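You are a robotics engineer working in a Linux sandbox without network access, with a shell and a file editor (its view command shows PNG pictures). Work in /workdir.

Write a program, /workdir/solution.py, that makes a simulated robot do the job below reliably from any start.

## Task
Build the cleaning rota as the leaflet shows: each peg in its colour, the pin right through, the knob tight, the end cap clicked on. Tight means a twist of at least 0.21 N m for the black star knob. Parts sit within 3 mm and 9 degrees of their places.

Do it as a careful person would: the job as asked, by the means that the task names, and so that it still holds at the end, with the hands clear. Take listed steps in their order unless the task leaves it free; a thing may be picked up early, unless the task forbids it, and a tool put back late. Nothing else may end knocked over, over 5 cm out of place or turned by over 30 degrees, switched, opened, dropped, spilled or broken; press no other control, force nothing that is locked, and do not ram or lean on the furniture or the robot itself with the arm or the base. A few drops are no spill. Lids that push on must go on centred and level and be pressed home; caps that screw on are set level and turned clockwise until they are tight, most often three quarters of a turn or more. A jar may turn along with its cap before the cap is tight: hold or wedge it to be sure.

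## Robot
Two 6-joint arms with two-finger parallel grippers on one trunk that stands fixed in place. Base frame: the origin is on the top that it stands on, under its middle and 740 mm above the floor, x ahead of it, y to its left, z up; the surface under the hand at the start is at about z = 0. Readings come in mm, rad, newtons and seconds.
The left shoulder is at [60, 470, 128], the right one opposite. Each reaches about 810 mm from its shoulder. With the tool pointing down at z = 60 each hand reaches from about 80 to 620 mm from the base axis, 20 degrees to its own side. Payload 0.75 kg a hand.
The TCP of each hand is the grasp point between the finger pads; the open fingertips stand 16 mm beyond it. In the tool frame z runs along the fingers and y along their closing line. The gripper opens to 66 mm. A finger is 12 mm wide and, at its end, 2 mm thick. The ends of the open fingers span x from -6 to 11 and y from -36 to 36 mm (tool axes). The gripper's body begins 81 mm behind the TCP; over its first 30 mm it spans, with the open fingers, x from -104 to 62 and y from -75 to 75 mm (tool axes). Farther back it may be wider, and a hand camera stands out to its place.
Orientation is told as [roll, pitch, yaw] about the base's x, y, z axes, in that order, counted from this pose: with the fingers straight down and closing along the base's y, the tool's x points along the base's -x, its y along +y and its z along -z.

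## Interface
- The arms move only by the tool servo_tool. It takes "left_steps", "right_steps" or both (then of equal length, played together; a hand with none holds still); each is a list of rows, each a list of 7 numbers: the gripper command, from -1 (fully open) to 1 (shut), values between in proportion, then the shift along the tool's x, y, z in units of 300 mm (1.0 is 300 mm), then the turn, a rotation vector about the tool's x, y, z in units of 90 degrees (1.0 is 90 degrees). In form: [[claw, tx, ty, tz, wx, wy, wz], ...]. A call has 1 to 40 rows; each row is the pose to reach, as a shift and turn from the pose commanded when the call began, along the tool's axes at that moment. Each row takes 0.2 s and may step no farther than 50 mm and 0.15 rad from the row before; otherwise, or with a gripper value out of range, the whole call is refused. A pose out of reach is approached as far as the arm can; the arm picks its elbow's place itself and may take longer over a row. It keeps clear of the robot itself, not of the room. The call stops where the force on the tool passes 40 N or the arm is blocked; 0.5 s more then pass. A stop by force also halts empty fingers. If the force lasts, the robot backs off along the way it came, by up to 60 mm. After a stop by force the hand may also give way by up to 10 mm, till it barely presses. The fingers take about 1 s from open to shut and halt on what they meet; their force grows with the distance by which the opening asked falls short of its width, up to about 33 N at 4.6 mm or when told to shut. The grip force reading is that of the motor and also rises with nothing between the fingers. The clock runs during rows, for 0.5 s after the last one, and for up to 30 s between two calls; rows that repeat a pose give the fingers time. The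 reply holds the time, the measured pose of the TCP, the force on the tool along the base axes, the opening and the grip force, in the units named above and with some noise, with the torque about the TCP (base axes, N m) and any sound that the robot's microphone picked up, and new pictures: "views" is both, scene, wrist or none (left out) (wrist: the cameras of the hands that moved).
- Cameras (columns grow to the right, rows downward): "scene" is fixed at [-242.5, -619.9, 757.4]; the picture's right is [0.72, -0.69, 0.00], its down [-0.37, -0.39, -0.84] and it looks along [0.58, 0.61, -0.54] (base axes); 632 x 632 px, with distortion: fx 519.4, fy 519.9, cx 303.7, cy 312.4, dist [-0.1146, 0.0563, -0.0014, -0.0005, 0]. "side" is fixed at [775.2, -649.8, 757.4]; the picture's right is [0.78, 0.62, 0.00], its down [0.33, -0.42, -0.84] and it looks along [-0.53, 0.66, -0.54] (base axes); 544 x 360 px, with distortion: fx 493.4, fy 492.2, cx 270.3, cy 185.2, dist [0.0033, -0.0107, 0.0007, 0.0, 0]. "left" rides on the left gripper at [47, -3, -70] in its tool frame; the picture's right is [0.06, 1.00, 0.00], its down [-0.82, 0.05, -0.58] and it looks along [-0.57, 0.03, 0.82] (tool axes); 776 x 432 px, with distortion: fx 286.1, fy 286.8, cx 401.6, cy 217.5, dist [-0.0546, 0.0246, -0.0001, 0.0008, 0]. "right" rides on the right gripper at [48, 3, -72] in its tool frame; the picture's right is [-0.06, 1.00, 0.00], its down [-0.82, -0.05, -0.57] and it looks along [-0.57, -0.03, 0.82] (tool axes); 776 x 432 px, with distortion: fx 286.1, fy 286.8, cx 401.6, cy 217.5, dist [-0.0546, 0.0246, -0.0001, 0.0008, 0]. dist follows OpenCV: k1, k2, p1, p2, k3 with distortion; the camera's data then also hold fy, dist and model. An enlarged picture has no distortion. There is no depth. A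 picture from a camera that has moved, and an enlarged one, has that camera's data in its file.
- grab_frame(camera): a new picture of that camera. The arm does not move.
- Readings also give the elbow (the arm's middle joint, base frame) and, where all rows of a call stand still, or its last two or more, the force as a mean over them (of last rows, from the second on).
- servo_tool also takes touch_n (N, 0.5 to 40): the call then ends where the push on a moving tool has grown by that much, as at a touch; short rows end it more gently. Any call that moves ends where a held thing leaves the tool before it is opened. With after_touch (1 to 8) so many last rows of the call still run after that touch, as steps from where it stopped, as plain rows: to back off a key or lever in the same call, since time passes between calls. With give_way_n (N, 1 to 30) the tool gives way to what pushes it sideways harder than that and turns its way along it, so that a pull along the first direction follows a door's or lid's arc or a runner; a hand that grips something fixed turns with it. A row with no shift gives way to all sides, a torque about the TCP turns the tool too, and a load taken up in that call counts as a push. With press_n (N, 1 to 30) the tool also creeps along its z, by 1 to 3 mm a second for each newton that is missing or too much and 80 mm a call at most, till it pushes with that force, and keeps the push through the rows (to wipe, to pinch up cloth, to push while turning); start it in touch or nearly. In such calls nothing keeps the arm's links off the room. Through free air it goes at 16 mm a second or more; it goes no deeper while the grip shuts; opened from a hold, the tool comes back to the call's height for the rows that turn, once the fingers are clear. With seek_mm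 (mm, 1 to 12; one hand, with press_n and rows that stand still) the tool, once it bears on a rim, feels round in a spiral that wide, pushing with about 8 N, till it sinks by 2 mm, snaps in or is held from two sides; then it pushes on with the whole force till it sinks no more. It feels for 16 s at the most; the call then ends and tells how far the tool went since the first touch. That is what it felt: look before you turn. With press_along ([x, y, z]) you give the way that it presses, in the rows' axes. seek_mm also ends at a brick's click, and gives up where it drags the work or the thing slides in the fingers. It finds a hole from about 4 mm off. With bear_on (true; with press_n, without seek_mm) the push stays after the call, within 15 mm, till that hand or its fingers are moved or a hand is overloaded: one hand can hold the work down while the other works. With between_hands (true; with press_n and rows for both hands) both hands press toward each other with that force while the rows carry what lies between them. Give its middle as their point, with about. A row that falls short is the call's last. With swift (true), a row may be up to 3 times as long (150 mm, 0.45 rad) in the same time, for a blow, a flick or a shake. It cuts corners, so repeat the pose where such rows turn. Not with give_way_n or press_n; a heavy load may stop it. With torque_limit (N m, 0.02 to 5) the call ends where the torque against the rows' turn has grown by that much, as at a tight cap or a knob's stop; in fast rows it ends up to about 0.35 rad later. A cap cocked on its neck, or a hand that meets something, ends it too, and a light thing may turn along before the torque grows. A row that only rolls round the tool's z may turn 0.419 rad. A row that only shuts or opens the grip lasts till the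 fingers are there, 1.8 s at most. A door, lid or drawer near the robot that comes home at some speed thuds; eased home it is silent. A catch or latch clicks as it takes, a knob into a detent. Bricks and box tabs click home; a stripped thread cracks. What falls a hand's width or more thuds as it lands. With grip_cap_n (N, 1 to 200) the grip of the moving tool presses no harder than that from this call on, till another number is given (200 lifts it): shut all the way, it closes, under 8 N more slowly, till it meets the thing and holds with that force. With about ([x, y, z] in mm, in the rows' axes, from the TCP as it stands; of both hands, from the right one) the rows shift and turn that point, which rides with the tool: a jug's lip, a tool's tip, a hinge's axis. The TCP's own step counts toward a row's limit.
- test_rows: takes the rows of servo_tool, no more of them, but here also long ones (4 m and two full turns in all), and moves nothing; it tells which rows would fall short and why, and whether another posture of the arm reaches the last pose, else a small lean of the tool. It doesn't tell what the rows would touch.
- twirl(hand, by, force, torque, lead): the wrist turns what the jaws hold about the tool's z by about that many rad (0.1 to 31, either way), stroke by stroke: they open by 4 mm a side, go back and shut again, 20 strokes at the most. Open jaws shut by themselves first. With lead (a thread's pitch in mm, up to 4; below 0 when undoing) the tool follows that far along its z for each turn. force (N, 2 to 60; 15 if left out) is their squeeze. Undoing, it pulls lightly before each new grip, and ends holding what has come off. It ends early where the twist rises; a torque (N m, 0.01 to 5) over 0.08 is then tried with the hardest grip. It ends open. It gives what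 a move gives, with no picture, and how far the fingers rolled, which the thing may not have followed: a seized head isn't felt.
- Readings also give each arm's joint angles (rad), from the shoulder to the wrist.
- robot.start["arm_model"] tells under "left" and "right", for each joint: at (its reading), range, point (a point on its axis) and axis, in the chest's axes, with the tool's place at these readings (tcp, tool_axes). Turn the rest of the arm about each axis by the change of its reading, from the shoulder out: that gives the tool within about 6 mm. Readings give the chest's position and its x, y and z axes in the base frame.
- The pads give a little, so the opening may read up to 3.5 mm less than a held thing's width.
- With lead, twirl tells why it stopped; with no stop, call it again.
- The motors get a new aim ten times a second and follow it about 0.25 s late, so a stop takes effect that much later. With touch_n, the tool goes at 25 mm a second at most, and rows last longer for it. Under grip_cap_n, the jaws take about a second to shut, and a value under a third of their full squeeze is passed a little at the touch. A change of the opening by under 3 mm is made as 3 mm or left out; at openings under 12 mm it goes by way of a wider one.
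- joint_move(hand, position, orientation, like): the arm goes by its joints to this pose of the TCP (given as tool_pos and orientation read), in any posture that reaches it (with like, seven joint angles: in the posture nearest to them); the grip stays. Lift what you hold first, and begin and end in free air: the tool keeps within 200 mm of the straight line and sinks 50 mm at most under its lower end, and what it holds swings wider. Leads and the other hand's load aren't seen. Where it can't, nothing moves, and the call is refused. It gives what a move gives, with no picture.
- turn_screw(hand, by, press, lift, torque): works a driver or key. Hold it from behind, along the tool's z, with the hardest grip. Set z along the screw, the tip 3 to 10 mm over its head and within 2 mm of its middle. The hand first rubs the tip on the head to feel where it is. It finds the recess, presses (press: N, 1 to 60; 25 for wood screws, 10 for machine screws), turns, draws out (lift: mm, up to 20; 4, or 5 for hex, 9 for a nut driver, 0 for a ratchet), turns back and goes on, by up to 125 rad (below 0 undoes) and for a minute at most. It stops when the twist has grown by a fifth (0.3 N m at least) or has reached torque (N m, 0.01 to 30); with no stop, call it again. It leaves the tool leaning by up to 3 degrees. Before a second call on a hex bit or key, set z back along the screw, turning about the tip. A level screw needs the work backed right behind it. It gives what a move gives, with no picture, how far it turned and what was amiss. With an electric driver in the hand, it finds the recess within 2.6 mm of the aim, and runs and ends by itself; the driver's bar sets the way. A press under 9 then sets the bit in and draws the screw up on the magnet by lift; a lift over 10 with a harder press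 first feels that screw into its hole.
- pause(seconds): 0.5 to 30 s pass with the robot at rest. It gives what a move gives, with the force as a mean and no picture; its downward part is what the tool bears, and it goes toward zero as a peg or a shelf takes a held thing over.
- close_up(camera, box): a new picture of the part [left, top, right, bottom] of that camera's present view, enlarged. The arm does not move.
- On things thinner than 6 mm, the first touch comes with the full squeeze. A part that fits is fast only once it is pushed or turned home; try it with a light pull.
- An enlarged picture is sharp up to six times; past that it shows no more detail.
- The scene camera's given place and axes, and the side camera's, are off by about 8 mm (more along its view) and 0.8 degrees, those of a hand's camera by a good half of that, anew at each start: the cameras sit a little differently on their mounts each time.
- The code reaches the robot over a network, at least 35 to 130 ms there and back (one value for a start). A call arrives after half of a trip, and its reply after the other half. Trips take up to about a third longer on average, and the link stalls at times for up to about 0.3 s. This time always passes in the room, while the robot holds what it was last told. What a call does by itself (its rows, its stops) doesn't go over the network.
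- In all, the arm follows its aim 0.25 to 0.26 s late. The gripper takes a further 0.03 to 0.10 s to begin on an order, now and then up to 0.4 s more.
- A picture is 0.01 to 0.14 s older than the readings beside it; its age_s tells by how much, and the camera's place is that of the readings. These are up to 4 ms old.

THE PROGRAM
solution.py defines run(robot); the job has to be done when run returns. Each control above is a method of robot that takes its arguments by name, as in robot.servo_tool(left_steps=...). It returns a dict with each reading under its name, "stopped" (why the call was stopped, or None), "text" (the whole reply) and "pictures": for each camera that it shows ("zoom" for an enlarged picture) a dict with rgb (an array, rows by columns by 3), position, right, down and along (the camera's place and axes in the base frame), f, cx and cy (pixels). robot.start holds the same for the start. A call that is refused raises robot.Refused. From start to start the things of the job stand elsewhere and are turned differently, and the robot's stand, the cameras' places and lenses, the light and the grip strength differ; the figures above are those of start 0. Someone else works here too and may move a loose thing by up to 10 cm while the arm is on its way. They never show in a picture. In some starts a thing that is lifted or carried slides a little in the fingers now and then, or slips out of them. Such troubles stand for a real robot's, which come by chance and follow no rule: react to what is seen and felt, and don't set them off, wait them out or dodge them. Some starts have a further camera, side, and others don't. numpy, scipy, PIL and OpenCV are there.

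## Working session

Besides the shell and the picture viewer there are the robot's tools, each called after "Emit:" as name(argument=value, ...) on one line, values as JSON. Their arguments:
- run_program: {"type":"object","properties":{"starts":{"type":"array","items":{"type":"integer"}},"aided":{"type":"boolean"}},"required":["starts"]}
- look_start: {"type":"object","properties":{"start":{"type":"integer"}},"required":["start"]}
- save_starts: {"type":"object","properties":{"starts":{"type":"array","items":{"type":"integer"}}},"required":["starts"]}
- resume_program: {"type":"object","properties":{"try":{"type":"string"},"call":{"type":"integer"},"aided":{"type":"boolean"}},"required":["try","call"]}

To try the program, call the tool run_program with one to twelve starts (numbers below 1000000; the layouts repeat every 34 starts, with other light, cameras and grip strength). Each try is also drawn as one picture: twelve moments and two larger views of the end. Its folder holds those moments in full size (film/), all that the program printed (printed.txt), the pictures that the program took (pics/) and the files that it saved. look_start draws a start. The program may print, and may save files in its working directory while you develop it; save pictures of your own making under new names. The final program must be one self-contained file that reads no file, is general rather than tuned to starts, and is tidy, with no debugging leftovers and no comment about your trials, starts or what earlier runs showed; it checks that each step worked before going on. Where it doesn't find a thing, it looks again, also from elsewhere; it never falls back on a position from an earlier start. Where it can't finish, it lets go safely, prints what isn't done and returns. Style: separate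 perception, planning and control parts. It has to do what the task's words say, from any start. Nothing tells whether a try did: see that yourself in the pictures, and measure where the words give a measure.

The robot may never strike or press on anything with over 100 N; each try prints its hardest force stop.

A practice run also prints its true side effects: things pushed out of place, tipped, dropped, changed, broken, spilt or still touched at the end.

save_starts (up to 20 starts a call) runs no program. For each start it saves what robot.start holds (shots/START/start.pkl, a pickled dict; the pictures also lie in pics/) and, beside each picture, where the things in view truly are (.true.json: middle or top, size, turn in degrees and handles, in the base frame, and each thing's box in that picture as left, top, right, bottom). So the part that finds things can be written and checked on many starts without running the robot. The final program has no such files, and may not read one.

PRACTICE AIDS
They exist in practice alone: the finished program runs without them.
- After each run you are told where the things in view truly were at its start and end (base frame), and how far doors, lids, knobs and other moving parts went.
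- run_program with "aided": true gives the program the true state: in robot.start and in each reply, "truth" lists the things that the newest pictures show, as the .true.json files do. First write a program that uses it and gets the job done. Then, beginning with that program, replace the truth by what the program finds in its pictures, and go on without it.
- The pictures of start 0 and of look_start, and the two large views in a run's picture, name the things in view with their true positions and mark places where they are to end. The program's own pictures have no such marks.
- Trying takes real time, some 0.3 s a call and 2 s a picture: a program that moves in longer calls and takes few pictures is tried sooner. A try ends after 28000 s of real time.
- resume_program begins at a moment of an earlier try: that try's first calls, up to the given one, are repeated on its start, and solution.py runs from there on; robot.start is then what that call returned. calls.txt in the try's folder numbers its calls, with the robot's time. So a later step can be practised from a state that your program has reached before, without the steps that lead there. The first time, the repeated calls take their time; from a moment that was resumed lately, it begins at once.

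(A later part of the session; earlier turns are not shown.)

```bash
cd /workdir; ls; wc -l src/*; cat src/50_scene*
```

```text
__pycache__
dev
pics
runs
shots
solution.py
src
start0
trace.txt
    22 src/00_head.py
   152 src/10_geometry.py
   185 src/20_parts.py
    75 src/25_kit.py
   174 src/30_views.py
    61 src/35_colour.py
   112 src/40_fit.py
    92 src/45_votes.py
   334 src/50_scene.py
   284 src/60_plan.py
   178 src/70_arm.py
   450 src/80_build.py
  2119 total


class Scene:
    """What is known of the things on the table."""

    def __init__(self, parts, shoulders):
        self.board, self.parts = Part("board", BOARD, play=(1.5, 1.5, 0.7, 0.1, 0.1, 1), match=0.48), parts
        self.named = {thing.name: thing for thing in [self.board, *parts]}
        self.holders = [Part("rack", RACK), Part("stand", STAND), Part("block", BLOCK)]
        self.trunk = [Thing(Shape([lathed([(48, 0), (48, 70)]), lathed([(32, 0), (32, 900)])]))]
        self.trunk += [Thing(Shape([lathed([(117, 0), (117, 86)], None, at)])) for at in shoulders]
        self.clutter, self.foreign = [], np.zeros(Votes.SIZE[:2], bool)
        self.forget()

    def forget(self):
        """Drops what was known of everything but the board and what is built on it."""
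        self.fixed, self.bare, self.tidy = self.trunk[:], np.zeros(Votes.SIZE[:2]), np.ones(Votes.SIZE[:2])
        for thing in self.holders + self.parts:
            if not thing.built:
                thing.place = None

    def things(self, *left_out):
        return [thing for thing in [self.board, *self.holders, *self.parts, *self.fixed]
                if thing.place is not None and thing not in left_out]

    def obstacles(self, *left_out):
        return self.things(*left_out) + self.clutter

    def goal(self, part, host="board"):
        """The built place of a part, reckoned from the board or from another part."""
        return self.named[host].place @ pose(np.subtract(part.goal, self.named[host].goal))

    def lane(self, part, held, height):
        """The pose that a part, held so in the tool's frame, has to have at some height above its built place."""
        if part.shape is PLATE:
            return self.plate_lane(part, np.sign(held[0, 0]), height)
        if part.shape is PIN:
            return self.pin_lane(part, height)
        if part.is_peg:
            return self.peg_lane(part, height)
        # A pointer that is let go snug against the post does not droop.
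        snug = 1.4 * unit(LOCK) * (part.shape is POINTER and height < 3)
        return self.goal(part, part.host) @ pose(height * UP + snug)

    def pin_lane(self, pin, height):
        """The pin leans with a drooping pointer, which would otherwise clamp it, and on its way
        down it draws the holes of the pointer, the disc and the socket into line."""
        socket, disc, pointer = (inverse(self.board.place) @ self.named[name].place @ pose(LOCK + 4 * UP)
                                 for name in pin.guides)
        bearing = np.interp(height, [8, 14, 23, 30], [heading(hole[:3, 3]) for hole in (socket, disc, disc, pointer)])
        lean, z = np.clip(pointer[2, 1] - 0.12, 0, 0.045), pin.goal[2] + height
        radius = length(pointer[:2, 3]) + lean * (z - pointer[2, 3])
        return self.board.place @ pose(rot(2, bearing) @ [radius, 0, z], rot(0, lean))

    def peg_lane(self, peg, height):
        """Once in its hole, a peg keeps to the inner side, where rubbing does not rock the disc. On its
        way down it turns the disc back if that has crept round within the play of the pin."""
        disc = self.named["disc"]
        skew = (inverse(self.board.place) @ disc.place)[1, 0]
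        back = (skew + 0.005 * np.sign(skew)) * (abs(skew) > 0.022) * np.interp(height, [2, 12], [1, 0])
        inward = -0.35 * unit(peg.goal * [1, 1, 0]) * (height < peg.entry - 2)
        return disc.place @ pose(rot(2, -back) @ (peg.goal - disc.goal) + inward + height * UP)

    def plate_lane(self, plate, end, height):
        """The corner that the camera sees goes in first. It is pushed to the slot's end, so that the other clears."""
        along = np.interp(height, [1, 5, 10, 12], [0.3, 1.3, 1.3, -2.5])
        dive = np.interp(height, [1, 7], [0, plate.dive])
        return self.goal(plate) @ pose([end * along, 0, height], rot(1, end * dive))

    def rise(self, part, place):
        """By how much, at most, a part at this place stands above its built place."""
        off = inverse(self.goal(part, part.host)) @ place
        return (apply(off, part.shape.corners) - part.shape.corners)[:, 2].max()

    def is_home(self, part, place):
        """Whether a part at this place sits in or on what takes it."""
        off = inverse(self.goal(part, part.host)) @ place
        *aside, above = apply(off, part.shape.middle) - part.shape.middle
        return (np.hypot(*aside) < 3 + 4 * part.captive and above > -4 and off[2, 2] > 0.95
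                and self.rise(part, place) < (16 if part.captive else 4.5 if part.shape is CAP else 3)
                and (not part.yaws or abs(off[0, 0]) > 0.95))

    def is_missed(self, part, views):
        """Whether the views show the empty hole of a peg, whose ring alone looks much like the peg."""
        if not part.is_peg:
            return False
        hole = Thing(PEG_HOLE, self.goal(part, "disc"))
        fit = Fit(PEG_HOLE, hole.place, views, [0.5, 0.5, 0, 0, 0, 0],
                  screens=neighbours(hole, self.things(part, self.named["disc"]))).refine()
        if fit.score > 0.5: TRACE("  hole", part.name, fit)  # DEV
        return fit.seen > 0.5 and fit.score > 0.56

    def dip(self, peg, view, screens):
        """The angle by which a view shows the disc rocked over the spacer's rim toward a peg's hole."""
        disc = self.named["disc"]
        hinge = disc.place @ pose(rotation=rot(2, heading(peg.goal))) @ pose([16, 0, 0])
        fit = Fit(DISC, disc.place, [view], [0.6, 0.6, 0.15, 0.5, 1.5, 1], hinge,
                  [*screens, *neighbours(disc, self.things(disc))]).refine()
        TRACE("  dip", fit, "%.2f" % np.degrees(fit.twist[4] * fit.spread[4]), fit.twist * fit.spread * [1, 1, 1, 57, 57, 57])  # DEV
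        return fit.twist[4] * fit.spread[4]

    def move(self, thing, place):
        for part in self.parts:
            if part.built and thing.name in ("board", part.host):
                part.place = place @ inverse(thing.place) @ part.place
        thing.place = place

    def track(self, thing, views, least=None, screens=(), close_up=None):
        """Corrects the place of a thing from new views, unless it is hidden in them.
        Returns False if they show that it is not there."""
        screens = [*screens, *neighbours(thing, self.things(thing))]
        if thing.built or thing is self.board:
            spread, frame, wider = np.array(thing.play), thing.place, 3
        else:
            turn = 3 if thing.yaws or abs(thing.place[2, 2]) < 0.9 else 0
            spread, frame, wider = np.array([2, 2, 0.2, 0, 0, turn]), None, [3, 3, 1, 0, 0, 3]
        near, far = (Fit(thing.shape, thing.place, views, spread * scale, frame, screens).search().refine()
                     for scale in (1, wider))
        fit = far if far.score > near.score + 0.08 and far.seen > 0.5 * near.seen else near
        TRACE("  track", thing.name, "FAR" * (fit is far), fit, fit.twist * fit.spread * [1, 1, 1, 57, 57, 57])  # DEV
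        if fit.seen > 0.05 and fit.score > (least or thing.match):
            self.move(thing, (fit.refine(close_up) if close_up else fit).place)
            if close_up: TRACE("   zoom", fit, fit.twist * fit.spread * [1, 1, 1, 57, 57, 57])  # DEV
            return True
        return fit.seen < 0.1

    def reverse(self, peg, views):
        """Turns a peg's place end for end if the views show it so. Returns whether they do."""
        spread, screens = [3, 3, 0.2, 0, 0, 3 * (abs(peg.place[2, 2]) < 0.9)], neighbours(peg, self.things(peg))
        old, new = (Fit(peg.shape, place, views, spread, screens=screens).search().refine()
                    for place in (peg.place, peg.shape.reversed(peg.place)))
        if wrong := new.score > max(old.score + 0.08, 0.4) and new.seen > 0.5 * old.seen:
            peg.place = new.place
        TRACE("  reverse", old, new, wrong)  # DEV
        return wrong

    def confirm(self, part, views):
        """Whether the views show a part in its built place."""
        return not self.is_missed(part, views) and self.track(part, views) and self.is_home(part, part.place)

    def review(self, views):
        """Follows the built parts, and takes back those that have not stayed in their places. Returns these."""
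        astray = [part for part in self.parts
                  if part.built and not self.confirm(part, views) and not (part.captive and part.done)]
        for part in astray:
            part.built = part.done = False
        return astray

    def grounds(self, part, others):
        """Maps of the height of what a part may rest on, each with how likely that is."""
        table, tops = self.bare.copy(), np.full_like(self.bare, np.nan)
        for thing in others:
            corners = apply(thing.place, thing.shape.solids[0].corners)
            under = Votes.footprint([corners])
            table[under] = np.nan
            if thing.shape in (BOARD, DISC, RACK):
                tops[under] = corners[:, 2].max()
        return [(table, 1.0), (tops, 1.0 if part.handled else 0.7)] if part in self.parts else [(table, 1.0)]

    def seats(self, part, views):
        """The places that holders and the board have for a part."""
        seats = [holder.place @ pose(seat) for holder in self.holders
                 if holder.place is not None and holder.name == part.holder for seat in SEATS[holder.name]]
        if part.handled and self.named[part.host].place is not None and not self.is_missed(part, views):
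            seats += [shifted(self.goal(part, part.host), height * UP) for height in ((0, 9) if part.is_peg else (0,))]
        return seats

    def is_decoy(self, part, place):
        """Whether what looks like a part at this place is known to be something else."""
        if part.handled and Votes.read(self.foreign, apply(place, part.shape.middle)):
            return True
        return (part.is_peg and self.named["disc"].place is not None and abs(place[2, 2]) > 0.9
                and length((place - self.goal(part, "disc"))[:2, 3]) < 20)

    def sightings(self, part, votes, others):
        """Fits of the part at its likeliest places."""
        top, guesses, fits = part.shape.solids[-1], [], []
        likely = np.minimum(self.tidy / 0.85, 1) * 0.6 ** part.doubts(votes.spots(0))
        for (ground, odds), posture in itertools.product(self.grounds(part, others), part.postures):
            vacant = [(merit, place) for merit, place in votes.guesses(part.shape, posture, ground, likely ** 2)
                      if is_vacant(Thing(part.shape, place), others) and not self.is_decoy(part, place)]
            guesses += [(odds * merit * 0.85 ** rank, odds, place) for rank, (merit, place) in enumerate(vacant)]
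        guesses.sort(key=lambda guess: -guess[0])
        guesses = [guess[1:] for guess in guesses[:8] if guess[0] > 0.45 * guesses[0][0]]
        guesses += [(1.05 if part.handled else 1.25, place) for place in self.seats(part, votes.views)
                    if not part.is_peg or votes.read(votes.share(top.paint), apply(place, top.corners.mean(0))) > 0.1]
        if part.place is not None:
            guesses.append((1.0, part.place))
        for odds, place in guesses:
            screens, turn = neighbours(Thing(part.shape, place), others), 250 / part.shape.radius
            fit = Fit(part.shape, place, votes.views, [2.5, 2.5, 0.4, 0, 0, turn], screens=screens).search(200).refine()
            if part.handled:
                askew = Fit(part.shape, fit.place, votes.views, [3, 3, 3, turn, turn, turn], screens=screens)
                if askew.search().refine().score > fit.score + 0.06 and part.shape.lowest(askew.place) > -4:
                    fit = askew
            leans = 0.3 < place[2, 2] < 0.95
            if leans and clearance(set(others) - set(self.fixed), apply(place, top.corners)).min() > 6:
                odds /= 2       # it would lean on nothing
            if part.shape is BLOCK:
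                odds *= min(Fit(BLOCK_HOLE, fit.place, votes.views, [1, 1, 0, 0, 0, 0]).refine().score / 0.7, 1) ** 2
            fit.score *= odds * votes.read(likely, apply(fit.place, part.shape.middle))
            fits.append(fit)
        return fits

    def find(self, parts, votes, least):
        """Gives each place to the part that matches it best."""
        fits = [(part, fit) for part in parts for fit in self.sightings(part, votes, self.things())]
        self.fits = fits  # DEV
        for part, fit in sorted(fits, key=lambda pair: -pair[1].score):
            home = part.handled and self.is_home(part, fit.place)
            if part.place is None and fit.score > least and (home or is_vacant(fit, self.things())):
                part.place, part.built = fit.place, home
                part.score = fit.score  # DEV

    def find_board(self, votes):
        fits = [fit for fit in self.sightings(self.board, votes, self.fixed) if fit.score > 0.3]
        if not fits:
            raise Setback("the board is not to be seen")
        # Only the socket tells the quarter turns of the sheet apart, until the disc hides it.
        places = max(fits, key=lambda fit: fit.score).place @ pose(rotation=rot(2, np.arange(4) * np.pi / 2))
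        if self.named["disc"].handled:
            merits = places[:, :3, 0] @ self.board.place[:3, 0]
        else:
            merits = [sum(votes.read(votes.share("red"), spot) for spot in apply(place, circle(6, 24, LOCK)))
                      for place in places]
        self.move(self.board, places[np.argmax(merits)])

    def take_stock(self, votes):
        """Finds all that is not built yet, and whatever else stands on the table."""
        rack, stand, block = self.holders
        loose, plate = [part for part in self.parts if not part.built], self.named["plate"]
        # The title faces the robot at first; its outline alone does not tell its front from its back.
        back = [1, 0, 0] if plate.place is None else plate.place[:3, 1]
        self.forget()
        self.find([rack] + [part for part in loose if part.shape is DISC], votes, 0.3)
        self.map_leaflets(votes)
        stand.shape = STAND_WITH_PLATE
        self.find([stand], votes, 0.25)
        stand.shape = STAND
        self.map_tidiness(votes)
        self.find([block], votes, 0.3)
        self.bare[ndimage.binary_dilation(self.covered(votes, 36), iterations=2)] = np.nan
        self.map_tidiness(votes)
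        self.find([part for part in loose if part.shape is not DISC], votes, 0.2)
        self.map_clutter(votes)
        if plate.place is not None and plate.place[:3, 1] @ back < 0:
            plate.place = plate.place @ pose(rotation=rot(2, np.pi))

    def footprints(self, margin):
        covered = Votes.footprint([apply(thing.place, thing.shape.corners) for thing in self.things()])
        return ndimage.binary_dilation(covered, np.ones((3, 3)), int(margin / Votes.CELL[0]))

    def covered(self, votes, width):
        """Where unknown things of at least this width hide the table."""
        cells = int(width / Votes.CELL[0])
        return ndimage.binary_opening((votes.heights() > 0) & ~self.footprints(6), np.ones((cells, cells)))

    def map_tidiness(self, votes):
        """How much of what lies round each spot is bare table or a known thing."""
        known = 1.0 * ((votes.share("table")[..., 0] > 0.15) | self.footprints(6))
        outer, inner = (size ** 2 * ndimage.uniform_filter(known, size) for size in (27, 15))
        self.tidy = (outer - inner) / (27 ** 2 - 15 ** 2)

    def map_leaflets(self, votes):
        """Whatever covers the table broadly up to its far edge is taken as a sheet leaning away."""
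        broad = self.covered(votes, 51)
        spots = votes.spots(0)
        far = spots[:, 0, 0] < 660
        behind = np.cumprod(broad[far][::-1], 0)[::-1]
        patches, count = ndimage.label(behind * ~behind[spots[far, 0, 0] < 430].any(0))
        for patch in range(1, count + 1):
            foot = rim_of(spots[far][patches == patch], 2)
            self.fixed.append(Thing(Shape([Solid(np.vstack([foot, foot + [173, 0, 300]]))])))
        self.bare[Votes.footprint([thing.shape.corners for thing in self.fixed])] = np.nan

    def map_clutter(self, votes):
        heights, spots = votes.heights(), votes.spots(0)
        patches = ndimage.label(ndimage.binary_opening((heights > 6) & ~self.footprints(6), np.ones((3, 3))))[0]
        strange = np.isin(patches, patches[~self.footprints(21)]) & (patches > 0) & (spots[..., 0] > 0)
        if not any(part.handled for part in self.parts):
            self.foreign = ndimage.binary_dilation(strange, iterations=2)
        tiles = (patches * 1e4 + spots[..., :2] // 120 @ [100, 1])[strange]
        self.clutter = [Thing(Shape([prism(rim_of(spots[strange][tiles == tile], 2),
                                           np.percentile(heights[strange][tiles == tile], 80))]))
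                        for tile in np.unique(tiles)]


def rim_of(spots, margin):
    """A coarse convex outline round some spots on the table."""
    grown = (spots[:, None] + oblong(-margin, margin, -margin, margin, 0)).reshape(-1, 3)
    rim = cv2.approxPolyDP(cv2.convexHull(grown[:, :2].astype(np.float32)), 1.5, True)[:, 0]
    return np.c_[rim, np.zeros(len(rim))]


def is_vacant(thing, others):
    """Whether the core of a thing's top piece is clear of the others."""
    corners = apply(thing.place, thing.shape.solids[-1].corners)
    return clearance(others, (corners + corners.mean(0)) / 2, 5.0).min() > 0


def neighbours(thing, others):
    return [other for other in others
            if length(other.middle - thing.middle) < other.shape.radius + thing.shape.radius + 85]


class Load(Thing):
    """A thing in the fingers, placed in the tool's frame."""

    last_view = None

    def looks_changed(self, view):
        """Whether the edges within its outline lie elsewhere than in the view before."""
        pieces = [apply(view.tool @ self.place, solid.corners) for solid in self.shape.solids]
        within = ndimage.binary_erosion(view.cover(pieces) & view.free, iterations=3)
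        before, now = (unit(each.edges[within].ravel()) for each in (self.last_view or view, view))
        return before @ now < 0.74

    def track(self, view, close_up=None):
        """Corrects its place. Returns False if it has clearly slid."""
        def fit(*spread):
            shape = HELD_COLLAR if self.shape is COLLAR else self.shape
            return Fit(shape, view.tool @ self.place, [view], spread, view.tool @ pose(PAD), lenient=True)

        if self.shape is PLATE:     # seen edge on, it shows no more than how it has turned between the pads
            steady, slid, doubt = fit(0, 0, 0, 0, 0, 0).refine(), fit(0, 0, 0, 0, 2.5, 0).search().refine(), 0.055
        else:
            steady = fit(0.7, 0.3, 0.6, 0.5, 1.2, 0.5).refine()
            slid = fit(3, 0.3, 3, 0.5, 8, 4 if self.shape is DISC else 0.5).search().refine()
            # Edges behind it can feign a slide.
            doubt = 0.1 + (0.005 if self.looks_changed(view) else 0.025) * slid.twist @ slid.twist
        best = slid if slid.score > steady.score + doubt else steady
        TRACE("  held", steady, steady.twist * steady.spread * [1, 1, 1, 57, 57, 57], "SLID" if best is slid else "or", slid, slid.twist * slid.spread * [1, 1, 1, 57, 57, 57])  # DEV
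        self.place, self.last_view = inverse(view.tool) @ (best.refine(close_up) if close_up else best).place, view
        return best is steady
```

```bash
cd /workdir; cat src/80_build*
```

```text
# ======================================================================================
# Control: the job
# ======================================================================================

class Builder:
    """Works through the leaflet with one arm at a time."""

    def __init__(self, robot):
        self.arms = [Arm(robot, side) for side in STATIONS]
        self.hands = [arm.hand for arm in self.arms]
        self.scene = Scene(make_parts(), [arm.chain.shoulder for arm in self.arms])
        self.arm, self.held, self.load, self.span = self.arms[0], None, None, 0.0
        self.surveys, self.calibrated = 0, False

    # ---- moving about

    def use(self, hand):
        if hand is not self.arm.hand:
            self.go(PARKED)
            self.arm = self.arms[self.hands.index(hand)]

    def body(self, opening, load=None):
        return Body(self.arm.hand, opening, self.scene.obstacles(), load)

    def go(self, goal):
        """Takes the arm round the obstacles to a posture, or to a pose of its tool."""
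        arm = self.arm
        body = self.body(max(arm.opening, arm.asked_opening), self.load)
        route = body.route(arm.angles, goal if goal.ndim == 1 else arm.hand.solve(goal))
        if route is None:
            raise Setback("there is no free way")
        arm.travel(route)

    def back_off(self):
        """Lifts the hand out of whatever it is at, and off the post if it is near."""
        arm, board = self.arm, self.scene.board.place
        tip = apply(arm.tool, PAD)
        by_post = board is not None and length((tip - board[:3, 3])[:2]) < 90
        rise = (POST_TOP + 35 if by_post else 55) - tip[2]
        if rise > 0:
            arm.slide(rise * UP)

    # ---- looking

    def tour(self, postures):
        """Views from those of the postures that the arm can get to."""
        views, self.arm.asked_opening = [], Arm.WIDE
        for posture in postures:
            with contextlib.suppress(Setback):
                self.go(posture)
                views.append(self.arm.look())
        return views

    def survey(self):
        """Looks over the table with both hands, each time from slightly different places."""
        views, swing = [], (0, 3, -3)[self.surveys % 3]
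        self.surveys += 1
        for arm in self.arms[::-1]:
            self.use(arm.hand)
            views += self.tour(station(arm.chain, bearing + swing, *rest) for bearing, *rest in STATIONS[arm.side])
            arm.hand.table = table_colour([view for view in views if view.hand is arm.hand])
        TRACE("SURVEY", len(views))  # DEV
        if not self.calibrated:
            calibrate(self.hands, views)
            self.scene.find_board(Votes(views))
            calibrate(self.hands, views, self.scene.board.place)
            self.calibrated = True
        votes = Votes(views)
        self.scene.find_board(votes)
        if any(part.built for part in self.scene.parts):
            self.scene.review(near := self.look_round())
            votes.views = views + near
        self.scene.take_stock(votes)
        TRACE("found", *["%s %.2f" % (p.name[:3], p.score if p.place is not None else -1) for p in self.scene.parts if not p.built])  # DEV

    def over_post(self, height, roll):
        """Chooses the arm nearest to the post, and gives its posture that points down on it."""
        spot = apply(self.scene.board.place, height * UP)
        self.use(min(self.hands, key=lambda hand: length(hand.chain.shoulder - spot)))
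        return above(self.arm.hand, spot, roll)

    def look_round(self):
        """Views of the rota from three sides."""
        views = self.tour([self.over_post(170, roll) for roll in (-2.0, 0, 2.0)])
        if not views or not self.scene.track(self.scene.board, views):
            raise Setback("the board is not where it was")
        return views

    def verify(self, part):
        """Makes sure that a part is in its place and no peg is gone: at a glance, or else from three sides."""
        scene, views = self.scene, [self.arm.look()]
        if part.is_peg:
            scene.track(scene.named["disc"], views)
        plain = scene.confirm(part, views) and not any(scene.is_missed(peg, views) for peg in scene.parts if peg.done)
        if not plain and scene.review(self.look_round()):
            raise Setback("it is not in its place, or has jolted others out of theirs")

    def screens(self, view):
        return [Thing(self.load.shape, view.tool @ self.load.place)] if self.load else []

    def sight(self, thing, view, close_up=None):
        """Makes sure of the place of the board or of a built part."""
        if not self.scene.track(thing, [view], screens=self.screens(view), close_up=close_up):
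            raise Setback(f"the {thing.name} is not where it was")

    def check_load(self, view, close_up=None):
        """Measures how the load sits in the fingers. Returns False if it has slid."""
        if not self.grips():
            raise Setback("it has slipped in the fingers")
        return self.load.track(view, close_up)

    # ---- taking and putting down

    def grips(self):
        return -4 < self.arm.opening - self.span < 2

    def hover(self, part, transfer):
        """Has a close look at a part from above its grip. Returns False if it lies the other way round."""
        self.span, self.arm.asked_opening = transfer.width, transfer.opening
        self.go(shifted(part.place @ transfer.grip, 45 * UP))
        views = [self.arm.look()]
        there = self.scene.track(part, views, (0.4 if part.shape is PIN else 0.33) * 0.75 ** part.doubts(part.middle))
        if part.is_peg and self.scene.reverse(part, views):
            return False
        if not there:
            part.refuted += (part.middle,)
            raise Setback("it is not where it was")
        return True

    def take(self, part, transfer):
        arm, grip = self.arm, transfer.grip
        tool = part.place @ grip
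        arm.travel(arm.hand.solve(shifted(tool, np.outer([28, 20], UP))))
        for height in (12, 5, 0.3, 0, -0.3, -0.6):
            left = (apply(arm.tool, PAD) - apply(tool, PAD))[2]
            if left < 1.1:
                break
            miss = arm.approach(PAD, apply(tool, PAD) + min(height, left - 1) * UP)
            if miss[2] < -6 and arm.push > 6:
                raise Setback("something is in the way of the fingers")
        arm.set_fingers(0)
        held = inverse(arm.tool) @ part.place
        TRACE("  shut", arm.opening, apply(held, apply(grip, PAD)) - PAD, miss)  # DEV
        if not self.grips():
            arm.set_fingers(transfer.opening)
            raise Setback("the fingers missed it")
        # The pads centre what they take, and square what is flat.
        if part.shape is PLATE:
            held = turned(held, rot_of(np.cross(held[:3, 1], [0, held[1, 1], 0])), PAD)
        held[1, 3] -= apply(held, apply(grip, PAD))[1]
        self.held, self.load, part.place, part.handled = part, Load(part.shape, held), None, True
        arm.slide(35 * UP)
        self.check_load(arm.look())

    def carry(self, places, drop, rise):
        """Brings the load above the handiest of some places, and returns that place."""
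        place = handiest(self.held, self.load.place, places, self.body(self.span + FINGER_ROOM), drop, rise)
        if place is None:
            raise Setback("it cannot be set down as it is held")
        self.go(shifted(place, rise * UP) @ inverse(self.load.place))
        return place

    def level(self, place, *heights):
        """Turns the load as it is to be at a place, and comes down through some heights above it."""
        self.arm.travel(self.arm.hand.solve(shifted(place, np.outer(heights, UP)) @ inverse(self.load.place)))

    def release(self, place, rise=45):
        self.arm.set_fingers(self.arm.opening + FINGER_ROOM + 1.5)
        self.held.place, self.held, self.load = place, None, None
        self.arm.slide(rise * UP, step=20)

    def put_down(self, places):
        part, place = self.held, self.carry(places, 0, 25)
        self.load.track(self.arm.look())
        self.level(place, 22, 16)
        for height in (9, 3, -0.3):
            if self.arm.approach(self.load.place[:3, 3], place[:3, 3] + height * UP)[2] < -10:
                self.scene.clutter.append(Thing(part.shape, place))
                raise Setback("something lies where it was to be put")
        self.release(place)
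        if not self.scene.track(part, [self.arm.look()]):
            raise Setback("it did not stay where it was put")

    def free_hand(self):
        """Gets the hand clear, and puts what it still holds on the table."""
        if not self.held and self.arm.asked_opening < self.arm.opening - 3:
            self.arm.set_fingers(self.arm.opening + FINGER_ROOM + 5)
        for way in (self.put_aside, self.put_aside, self.let_go):
            self.back_off()
            if not self.held or self.arm.opening < 2:
                self.held = self.load = None
                return
            with contextlib.suppress(*TROUBLES):
                way()
        if self.held:
            raise Setback("the hand cannot be freed")

    def put_aside(self):
        places, body = rests(self.held, self.hands, self.scene.obstacles()), self.body(self.span + FINGER_ROOM)
        if not places or handiest(self.held, self.load.place, places, body, 0, 25) is None:
            places = rests_as_held(self.load, self.hands, self.scene.obstacles())
        self.put_down(places)

    def let_go(self):
        """Lowers the load onto whatever is under it, and leaves it there."""
        depths = np.arange(1.0, 300, 2)
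        body = self.body(self.span + FINGER_ROOM, self.load)
        angles = self.arm.hand.solve(shifted(self.arm.tool, np.outer(-depths, UP)))
        free = body.reaches(angles) & (np.minimum(*body.gap(np.nan_to_num(angles))) > 2)
        self.arm.slide(-depths[free.argmin()] * UP)
        self.release(None)

    # ---- fitting

    def line_up(self, closely):
        """Measures the load and what it goes into, from the same view. Returns False if the load has slid."""
        part, view = self.held, self.arm.look()
        close_up = self.arm.close_up(view, apply(view.tool, self.load.middle)) if closely else None
        if not self.check_load(view, close_up):
            return False
        for name in dict.fromkeys(("board", *part.guides)):
            self.sight(self.scene.named[name], view, close_up if name == "disc" else None)
        return True

    def steer(self, height, aside=0.0):
        """Brings the load's foot to its lane at some height. Returns what is left to go."""
        part, lane = self.held, shifted(self.scene.lane(self.held, self.load.place, height), aside)
        if part.is_peg or part.dive or height > part.entry - 4:
            self.arm.glide(lane @ inverse(self.load.place), self.load.place[:3, 3])
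        else:
            self.arm.approach(self.load.place[:3, 3], lane[:3, 3])
        miss = (lane - self.arm.tool @ self.load.place)[:3, 3]
        TRACE("  down", height, "%.2f %.2f %.2f" % tuple(miss), self.arm.push)  # DEV
        return miss

    def load_height(self):
        """How far the load is above its built place."""
        return (self.arm.tool @ self.load.place - self.scene.goal(self.held, self.held.host))[2, 3]

    def poise(self, part, aside, tolerance):
        """Brings the load to just above where it begins to engage. Returns whether it is centred there."""
        if not self.line_up(closely=False):
            return False
        for height in (12, 9, 6):
            self.steer(part.entry + height)
        if not self.line_up(closely=part.shape is not DISC):
            return False
        early, late = ((3.7, 1.6), (-0.5, -1)) if part.is_peg else ((3.5,), (1.8, 0.9, 0.3))
        for height in early:
            self.steer(part.entry + height, aside)
        return any(length(self.steer(part.entry + height, aside)[:2]) < tolerance for height in late)

    def lower(self, part, aside):
        """Lowers the load along its lane. Returns False if it is held up."""
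        def held_up():
            return self.load_height() > height + 2 or self.arm.push > free + 14

        free = self.arm.push
        heights = np.linspace(part.entry - 5.5, part.drop, int((part.entry - 5.5 - part.drop) / 7) + 2)
        for height in (part.entry - 1, part.entry - 3, *heights):
            self.steer(height, aside)
            if held_up() and not part.dive:
                self.arm.slide(-3 * UP)
                TRACE("  more", self.load_height(), self.arm.push)  # DEV
            if held_up():
                return self.load_height() < part.drop + (9 if part.shape is PIN else 1.5 if part.dive else 3)
        return True

    def lower_peg(self, peg, aside):
        """Lowers a peg in small steps, with an eye on the loose disc, since a jolt
        would throw the other pegs out. Returns False as soon as the peg bears on it."""
        def dip():
            view = self.arm.look()
            return self.scene.dip(peg, view, self.screens(view))

        level = dip()
        for height in np.linspace(peg.entry - 2.3, peg.drop, 8):
            self.steer(height, aside)
            allowed = 0.007 if height > peg.entry - 7 else 0.015
            if self.load_height() > height + 2 or height > peg.drop and dip() > level + allowed:
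                return self.load_height() < peg.drop + 3
        return True

    def insert(self, part):
        arm, scene, balks = self.arm, self.scene, 0
        lower, tolerance, pace = (self.lower_peg, 0.5, 0.3) if part.is_peg else (self.lower, 0.6, 1.0)
        spun = self.carry(scene.goal(part), part.drop, part.entry + 16)
        self.load.place = self.load.place @ inverse(spun) @ scene.goal(part)
        search = pace * (SEARCH[:, ::-1] if part.dive else SEARCH)
        for attempt in range(len(search)):
            aside = arm.tool[:3, :2] @ (PARALLAX + search[balks]) * [1, 1, 0]
            if self.poise(part, aside, tolerance + 0.03 * attempt):
                if lower(part, aside):
                    break
                balks += 1
                TRACE("BALK")  # DEV
            arm.slide((part.entry + 18 - self.load_height()) * UP, self.load.place[:3, 3], 2)
            self.level(scene.lane(part, self.load.place, part.entry), 24, 16)
        else:
            raise Setback("it does not go in")
        self.release(scene.goal(part, part.host), max(45, part.entry - part.drop + 15))
        part.built = True
        self.verify(part)

    def twist(self, angle, limit):
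        """Takes a new grip on the knob and turns it clockwise. Returns whether the twist reached the limit."""
        arm, knob = self.arm, self.scene.named["knob"]
        if lobes := (arm.angles[5] + ROLL_REACH + 0.15) // LOBE:
            arm.roll(-lobes * LOBE)
        self.sight(self.scene.board, arm.look())
        for height in (7.5, 5.5, 3.5):
            target = apply(self.scene.goal(knob), height * UP)
            arm.approach(FINGER_END, target)
        arm.set_fingers(0)
        angle = min(angle, ROLL_REACH - arm.angles[5])
        stopped = arm.opening > 21 and arm.roll(angle, THREAD * angle, torque_limit=limit)
        TRACE("  twist", angle, stopped, arm.angles[5] + ROLL_REACH, "%.2f" % arm.reply[arm.side + "_ft_torque"][2], arm.opening, target - apply(arm.tool, FINGER_END), np.array(arm.reply[arm.side + "_ft_force"]), truth("knob"), truth("board"))  # DEV
        arm.ease()
        arm.set_fingers(knob.width + 16)
        arm.slide(8 * UP, FINGER_END)
        return stopped

    def tighten(self, knob):
        """Runs the knob down its thread, pulls it up hard, and tests that it then bears more than the twist asked."""
        posture = self.over_post(POST_TOP + 35, -ROLL_REACH)
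        self.arm.asked_opening = knob.width + 16
        self.go(posture)
        for _ in range(14):
            if self.twist(2 * ROLL_REACH, 0.12):
                self.twist(0.6, TIGHT + 0.11)
                if self.twist(0.5, TIGHT + 0.02):
                    break
        else:
            raise Setback("it does not get tight")
        self.check_down(knob)

    def press(self, part, aside=(0, 0)):
        """Presses a part home with the shut fingertips, till it clicks or bears a hard push."""
        posture = self.over_post(POST_TOP + 45, 0)
        arm = self.arm
        arm.asked_opening = 0
        self.go(posture)
        self.sight(self.scene.board, arm.look())
        top = apply(part.place, part.shape.height * UP) + arm.tool[:3, :2] @ aside
        for height in (15, 10, 7, 4.5, 2):
            arm.approach(FINGER_TIP, top + height * UP)
        for _ in range(24):
            if "snap" in arm.sounds or arm.push > 33:
                break
            arm.slide(-1.5 * UP, FINGER_TIP)
            TRACE("  press", apply(arm.tool, FINGER_TIP) - apply(self.scene.goal(part), part.shape.height * UP), np.array(arm.reply[arm.side + "_ft_force"]))  # DEV
        else:
            raise Setback("the fingertips did not meet it")
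        part.clicked = "snap" in arm.sounds
        arm.ease()
        self.check_down(part)

    def click_on(self, cap):
        """Presses the cap on its middle, and then round about that, till it clicks."""
        for aside in PRESS_SPOTS:
            if not cap.clicked:
                self.press(cap, aside)

    def check_down(self, part):
        self.arm.slide(40 * UP)
        self.arm.set_fingers(part.width + 16)
        part.place = self.scene.goal(part)
        self.verify(part)
        if self.scene.rise(part, part.place) > 2.5:
            raise Setback("it is not right down")

    # ---- the whole job

    def install(self, part):
        for _ in range(8):
            if part.built:
                break
            if part.place is None:
                part.refuted = ()
                raise Setback("it is not to be seen")
            transfer = plan_transfer(part, self.scene.goal(part), self.hands, self.scene.obstacles(part))
            if transfer is None:
                part.refuted += (part.middle,) * (not part.doubts(part.middle))
                raise Setback("the fingers cannot get at it")
            self.use(transfer.hand)
            TRACE(part.name.upper(), self.arm.side, np.degrees(np.arctan2(transfer.grip[2, 0], -transfer.grip[2, 2])), transfer.cost, "relay" * (transfer.rest is not None), STATE(self))  # DEV
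            if not self.hover(part, transfer):
                continue
            self.take(part, transfer)
            self.arm.sounds = ""
            if transfer.rest is None:
                self.insert(part)
            else:
                self.put_down(transfer.rest)
        else:
            raise Setback("no grip on it suits its place")
        if part.shape is KNOB:
            self.tighten(part)
        elif part.shape is CAP:
            self.click_on(part)
        elif part.shape is PIN and self.scene.rise(part, part.place) > 2.5:
            self.press(part)
        part.done = True

    def next_part(self):
        """The first part that is not done. The pegs go in so that the disc stays balanced; a troublesome one waits."""
        todo = [part for part in self.scene.parts if not part.done]
        if todo and todo[0].is_peg:
            weight = LOCK / 2 + sum(part.goal for part in self.scene.parts if part.is_peg and part.done)
            return min((part for part in todo if part.is_peg),
                       key=lambda part: (part.setbacks > 1, length((weight + part.goal)[:2])))
        return todo[0] if todo else None

    def build(self):
        """After every setback, frees the hand and takes stock of the table anew."""
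        for _ in range(ROUNDS):
            part = self.scene.board
            try:
                self.free_hand()
                self.survey()
                while part := self.next_part():
                    self.install(part)
                    upcoming = self.next_part()
                    stage_ends = upcoming is None or part.is_peg and not upcoming.is_peg
                    if stage_ends and self.scene.review(self.look_round()):
                        raise Setback("not everything has stayed in its place")
                return
            except TROUBLES as setback:
                print(f"{part.name}: {setback}")
                TRACE("SETBACK", part.name, setback, "" if isinstance(setback, Setback) else "CRASH " + _tb.format_exc())  # DEV
                part.setbacks += 1
                if part.setbacks > GIVE_UP:
                    return

    def finish(self):
        for step in (self.free_hand, lambda: self.go(PARKED)):
            with contextlib.suppress(*TROUBLES):
                step()
        undone = [part.name for part in self.scene.parts if not part.done]
        undone += ["a click from the cap"] * (not self.scene.named["cap"].clicked)
        print("Not done: " + ", ".join(undone) if undone else "The rota is built.")


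def run(robot):
    builder = Builder(robot)
    RESUME(builder)  # DEV
    builder.build()
    builder.finish()
```

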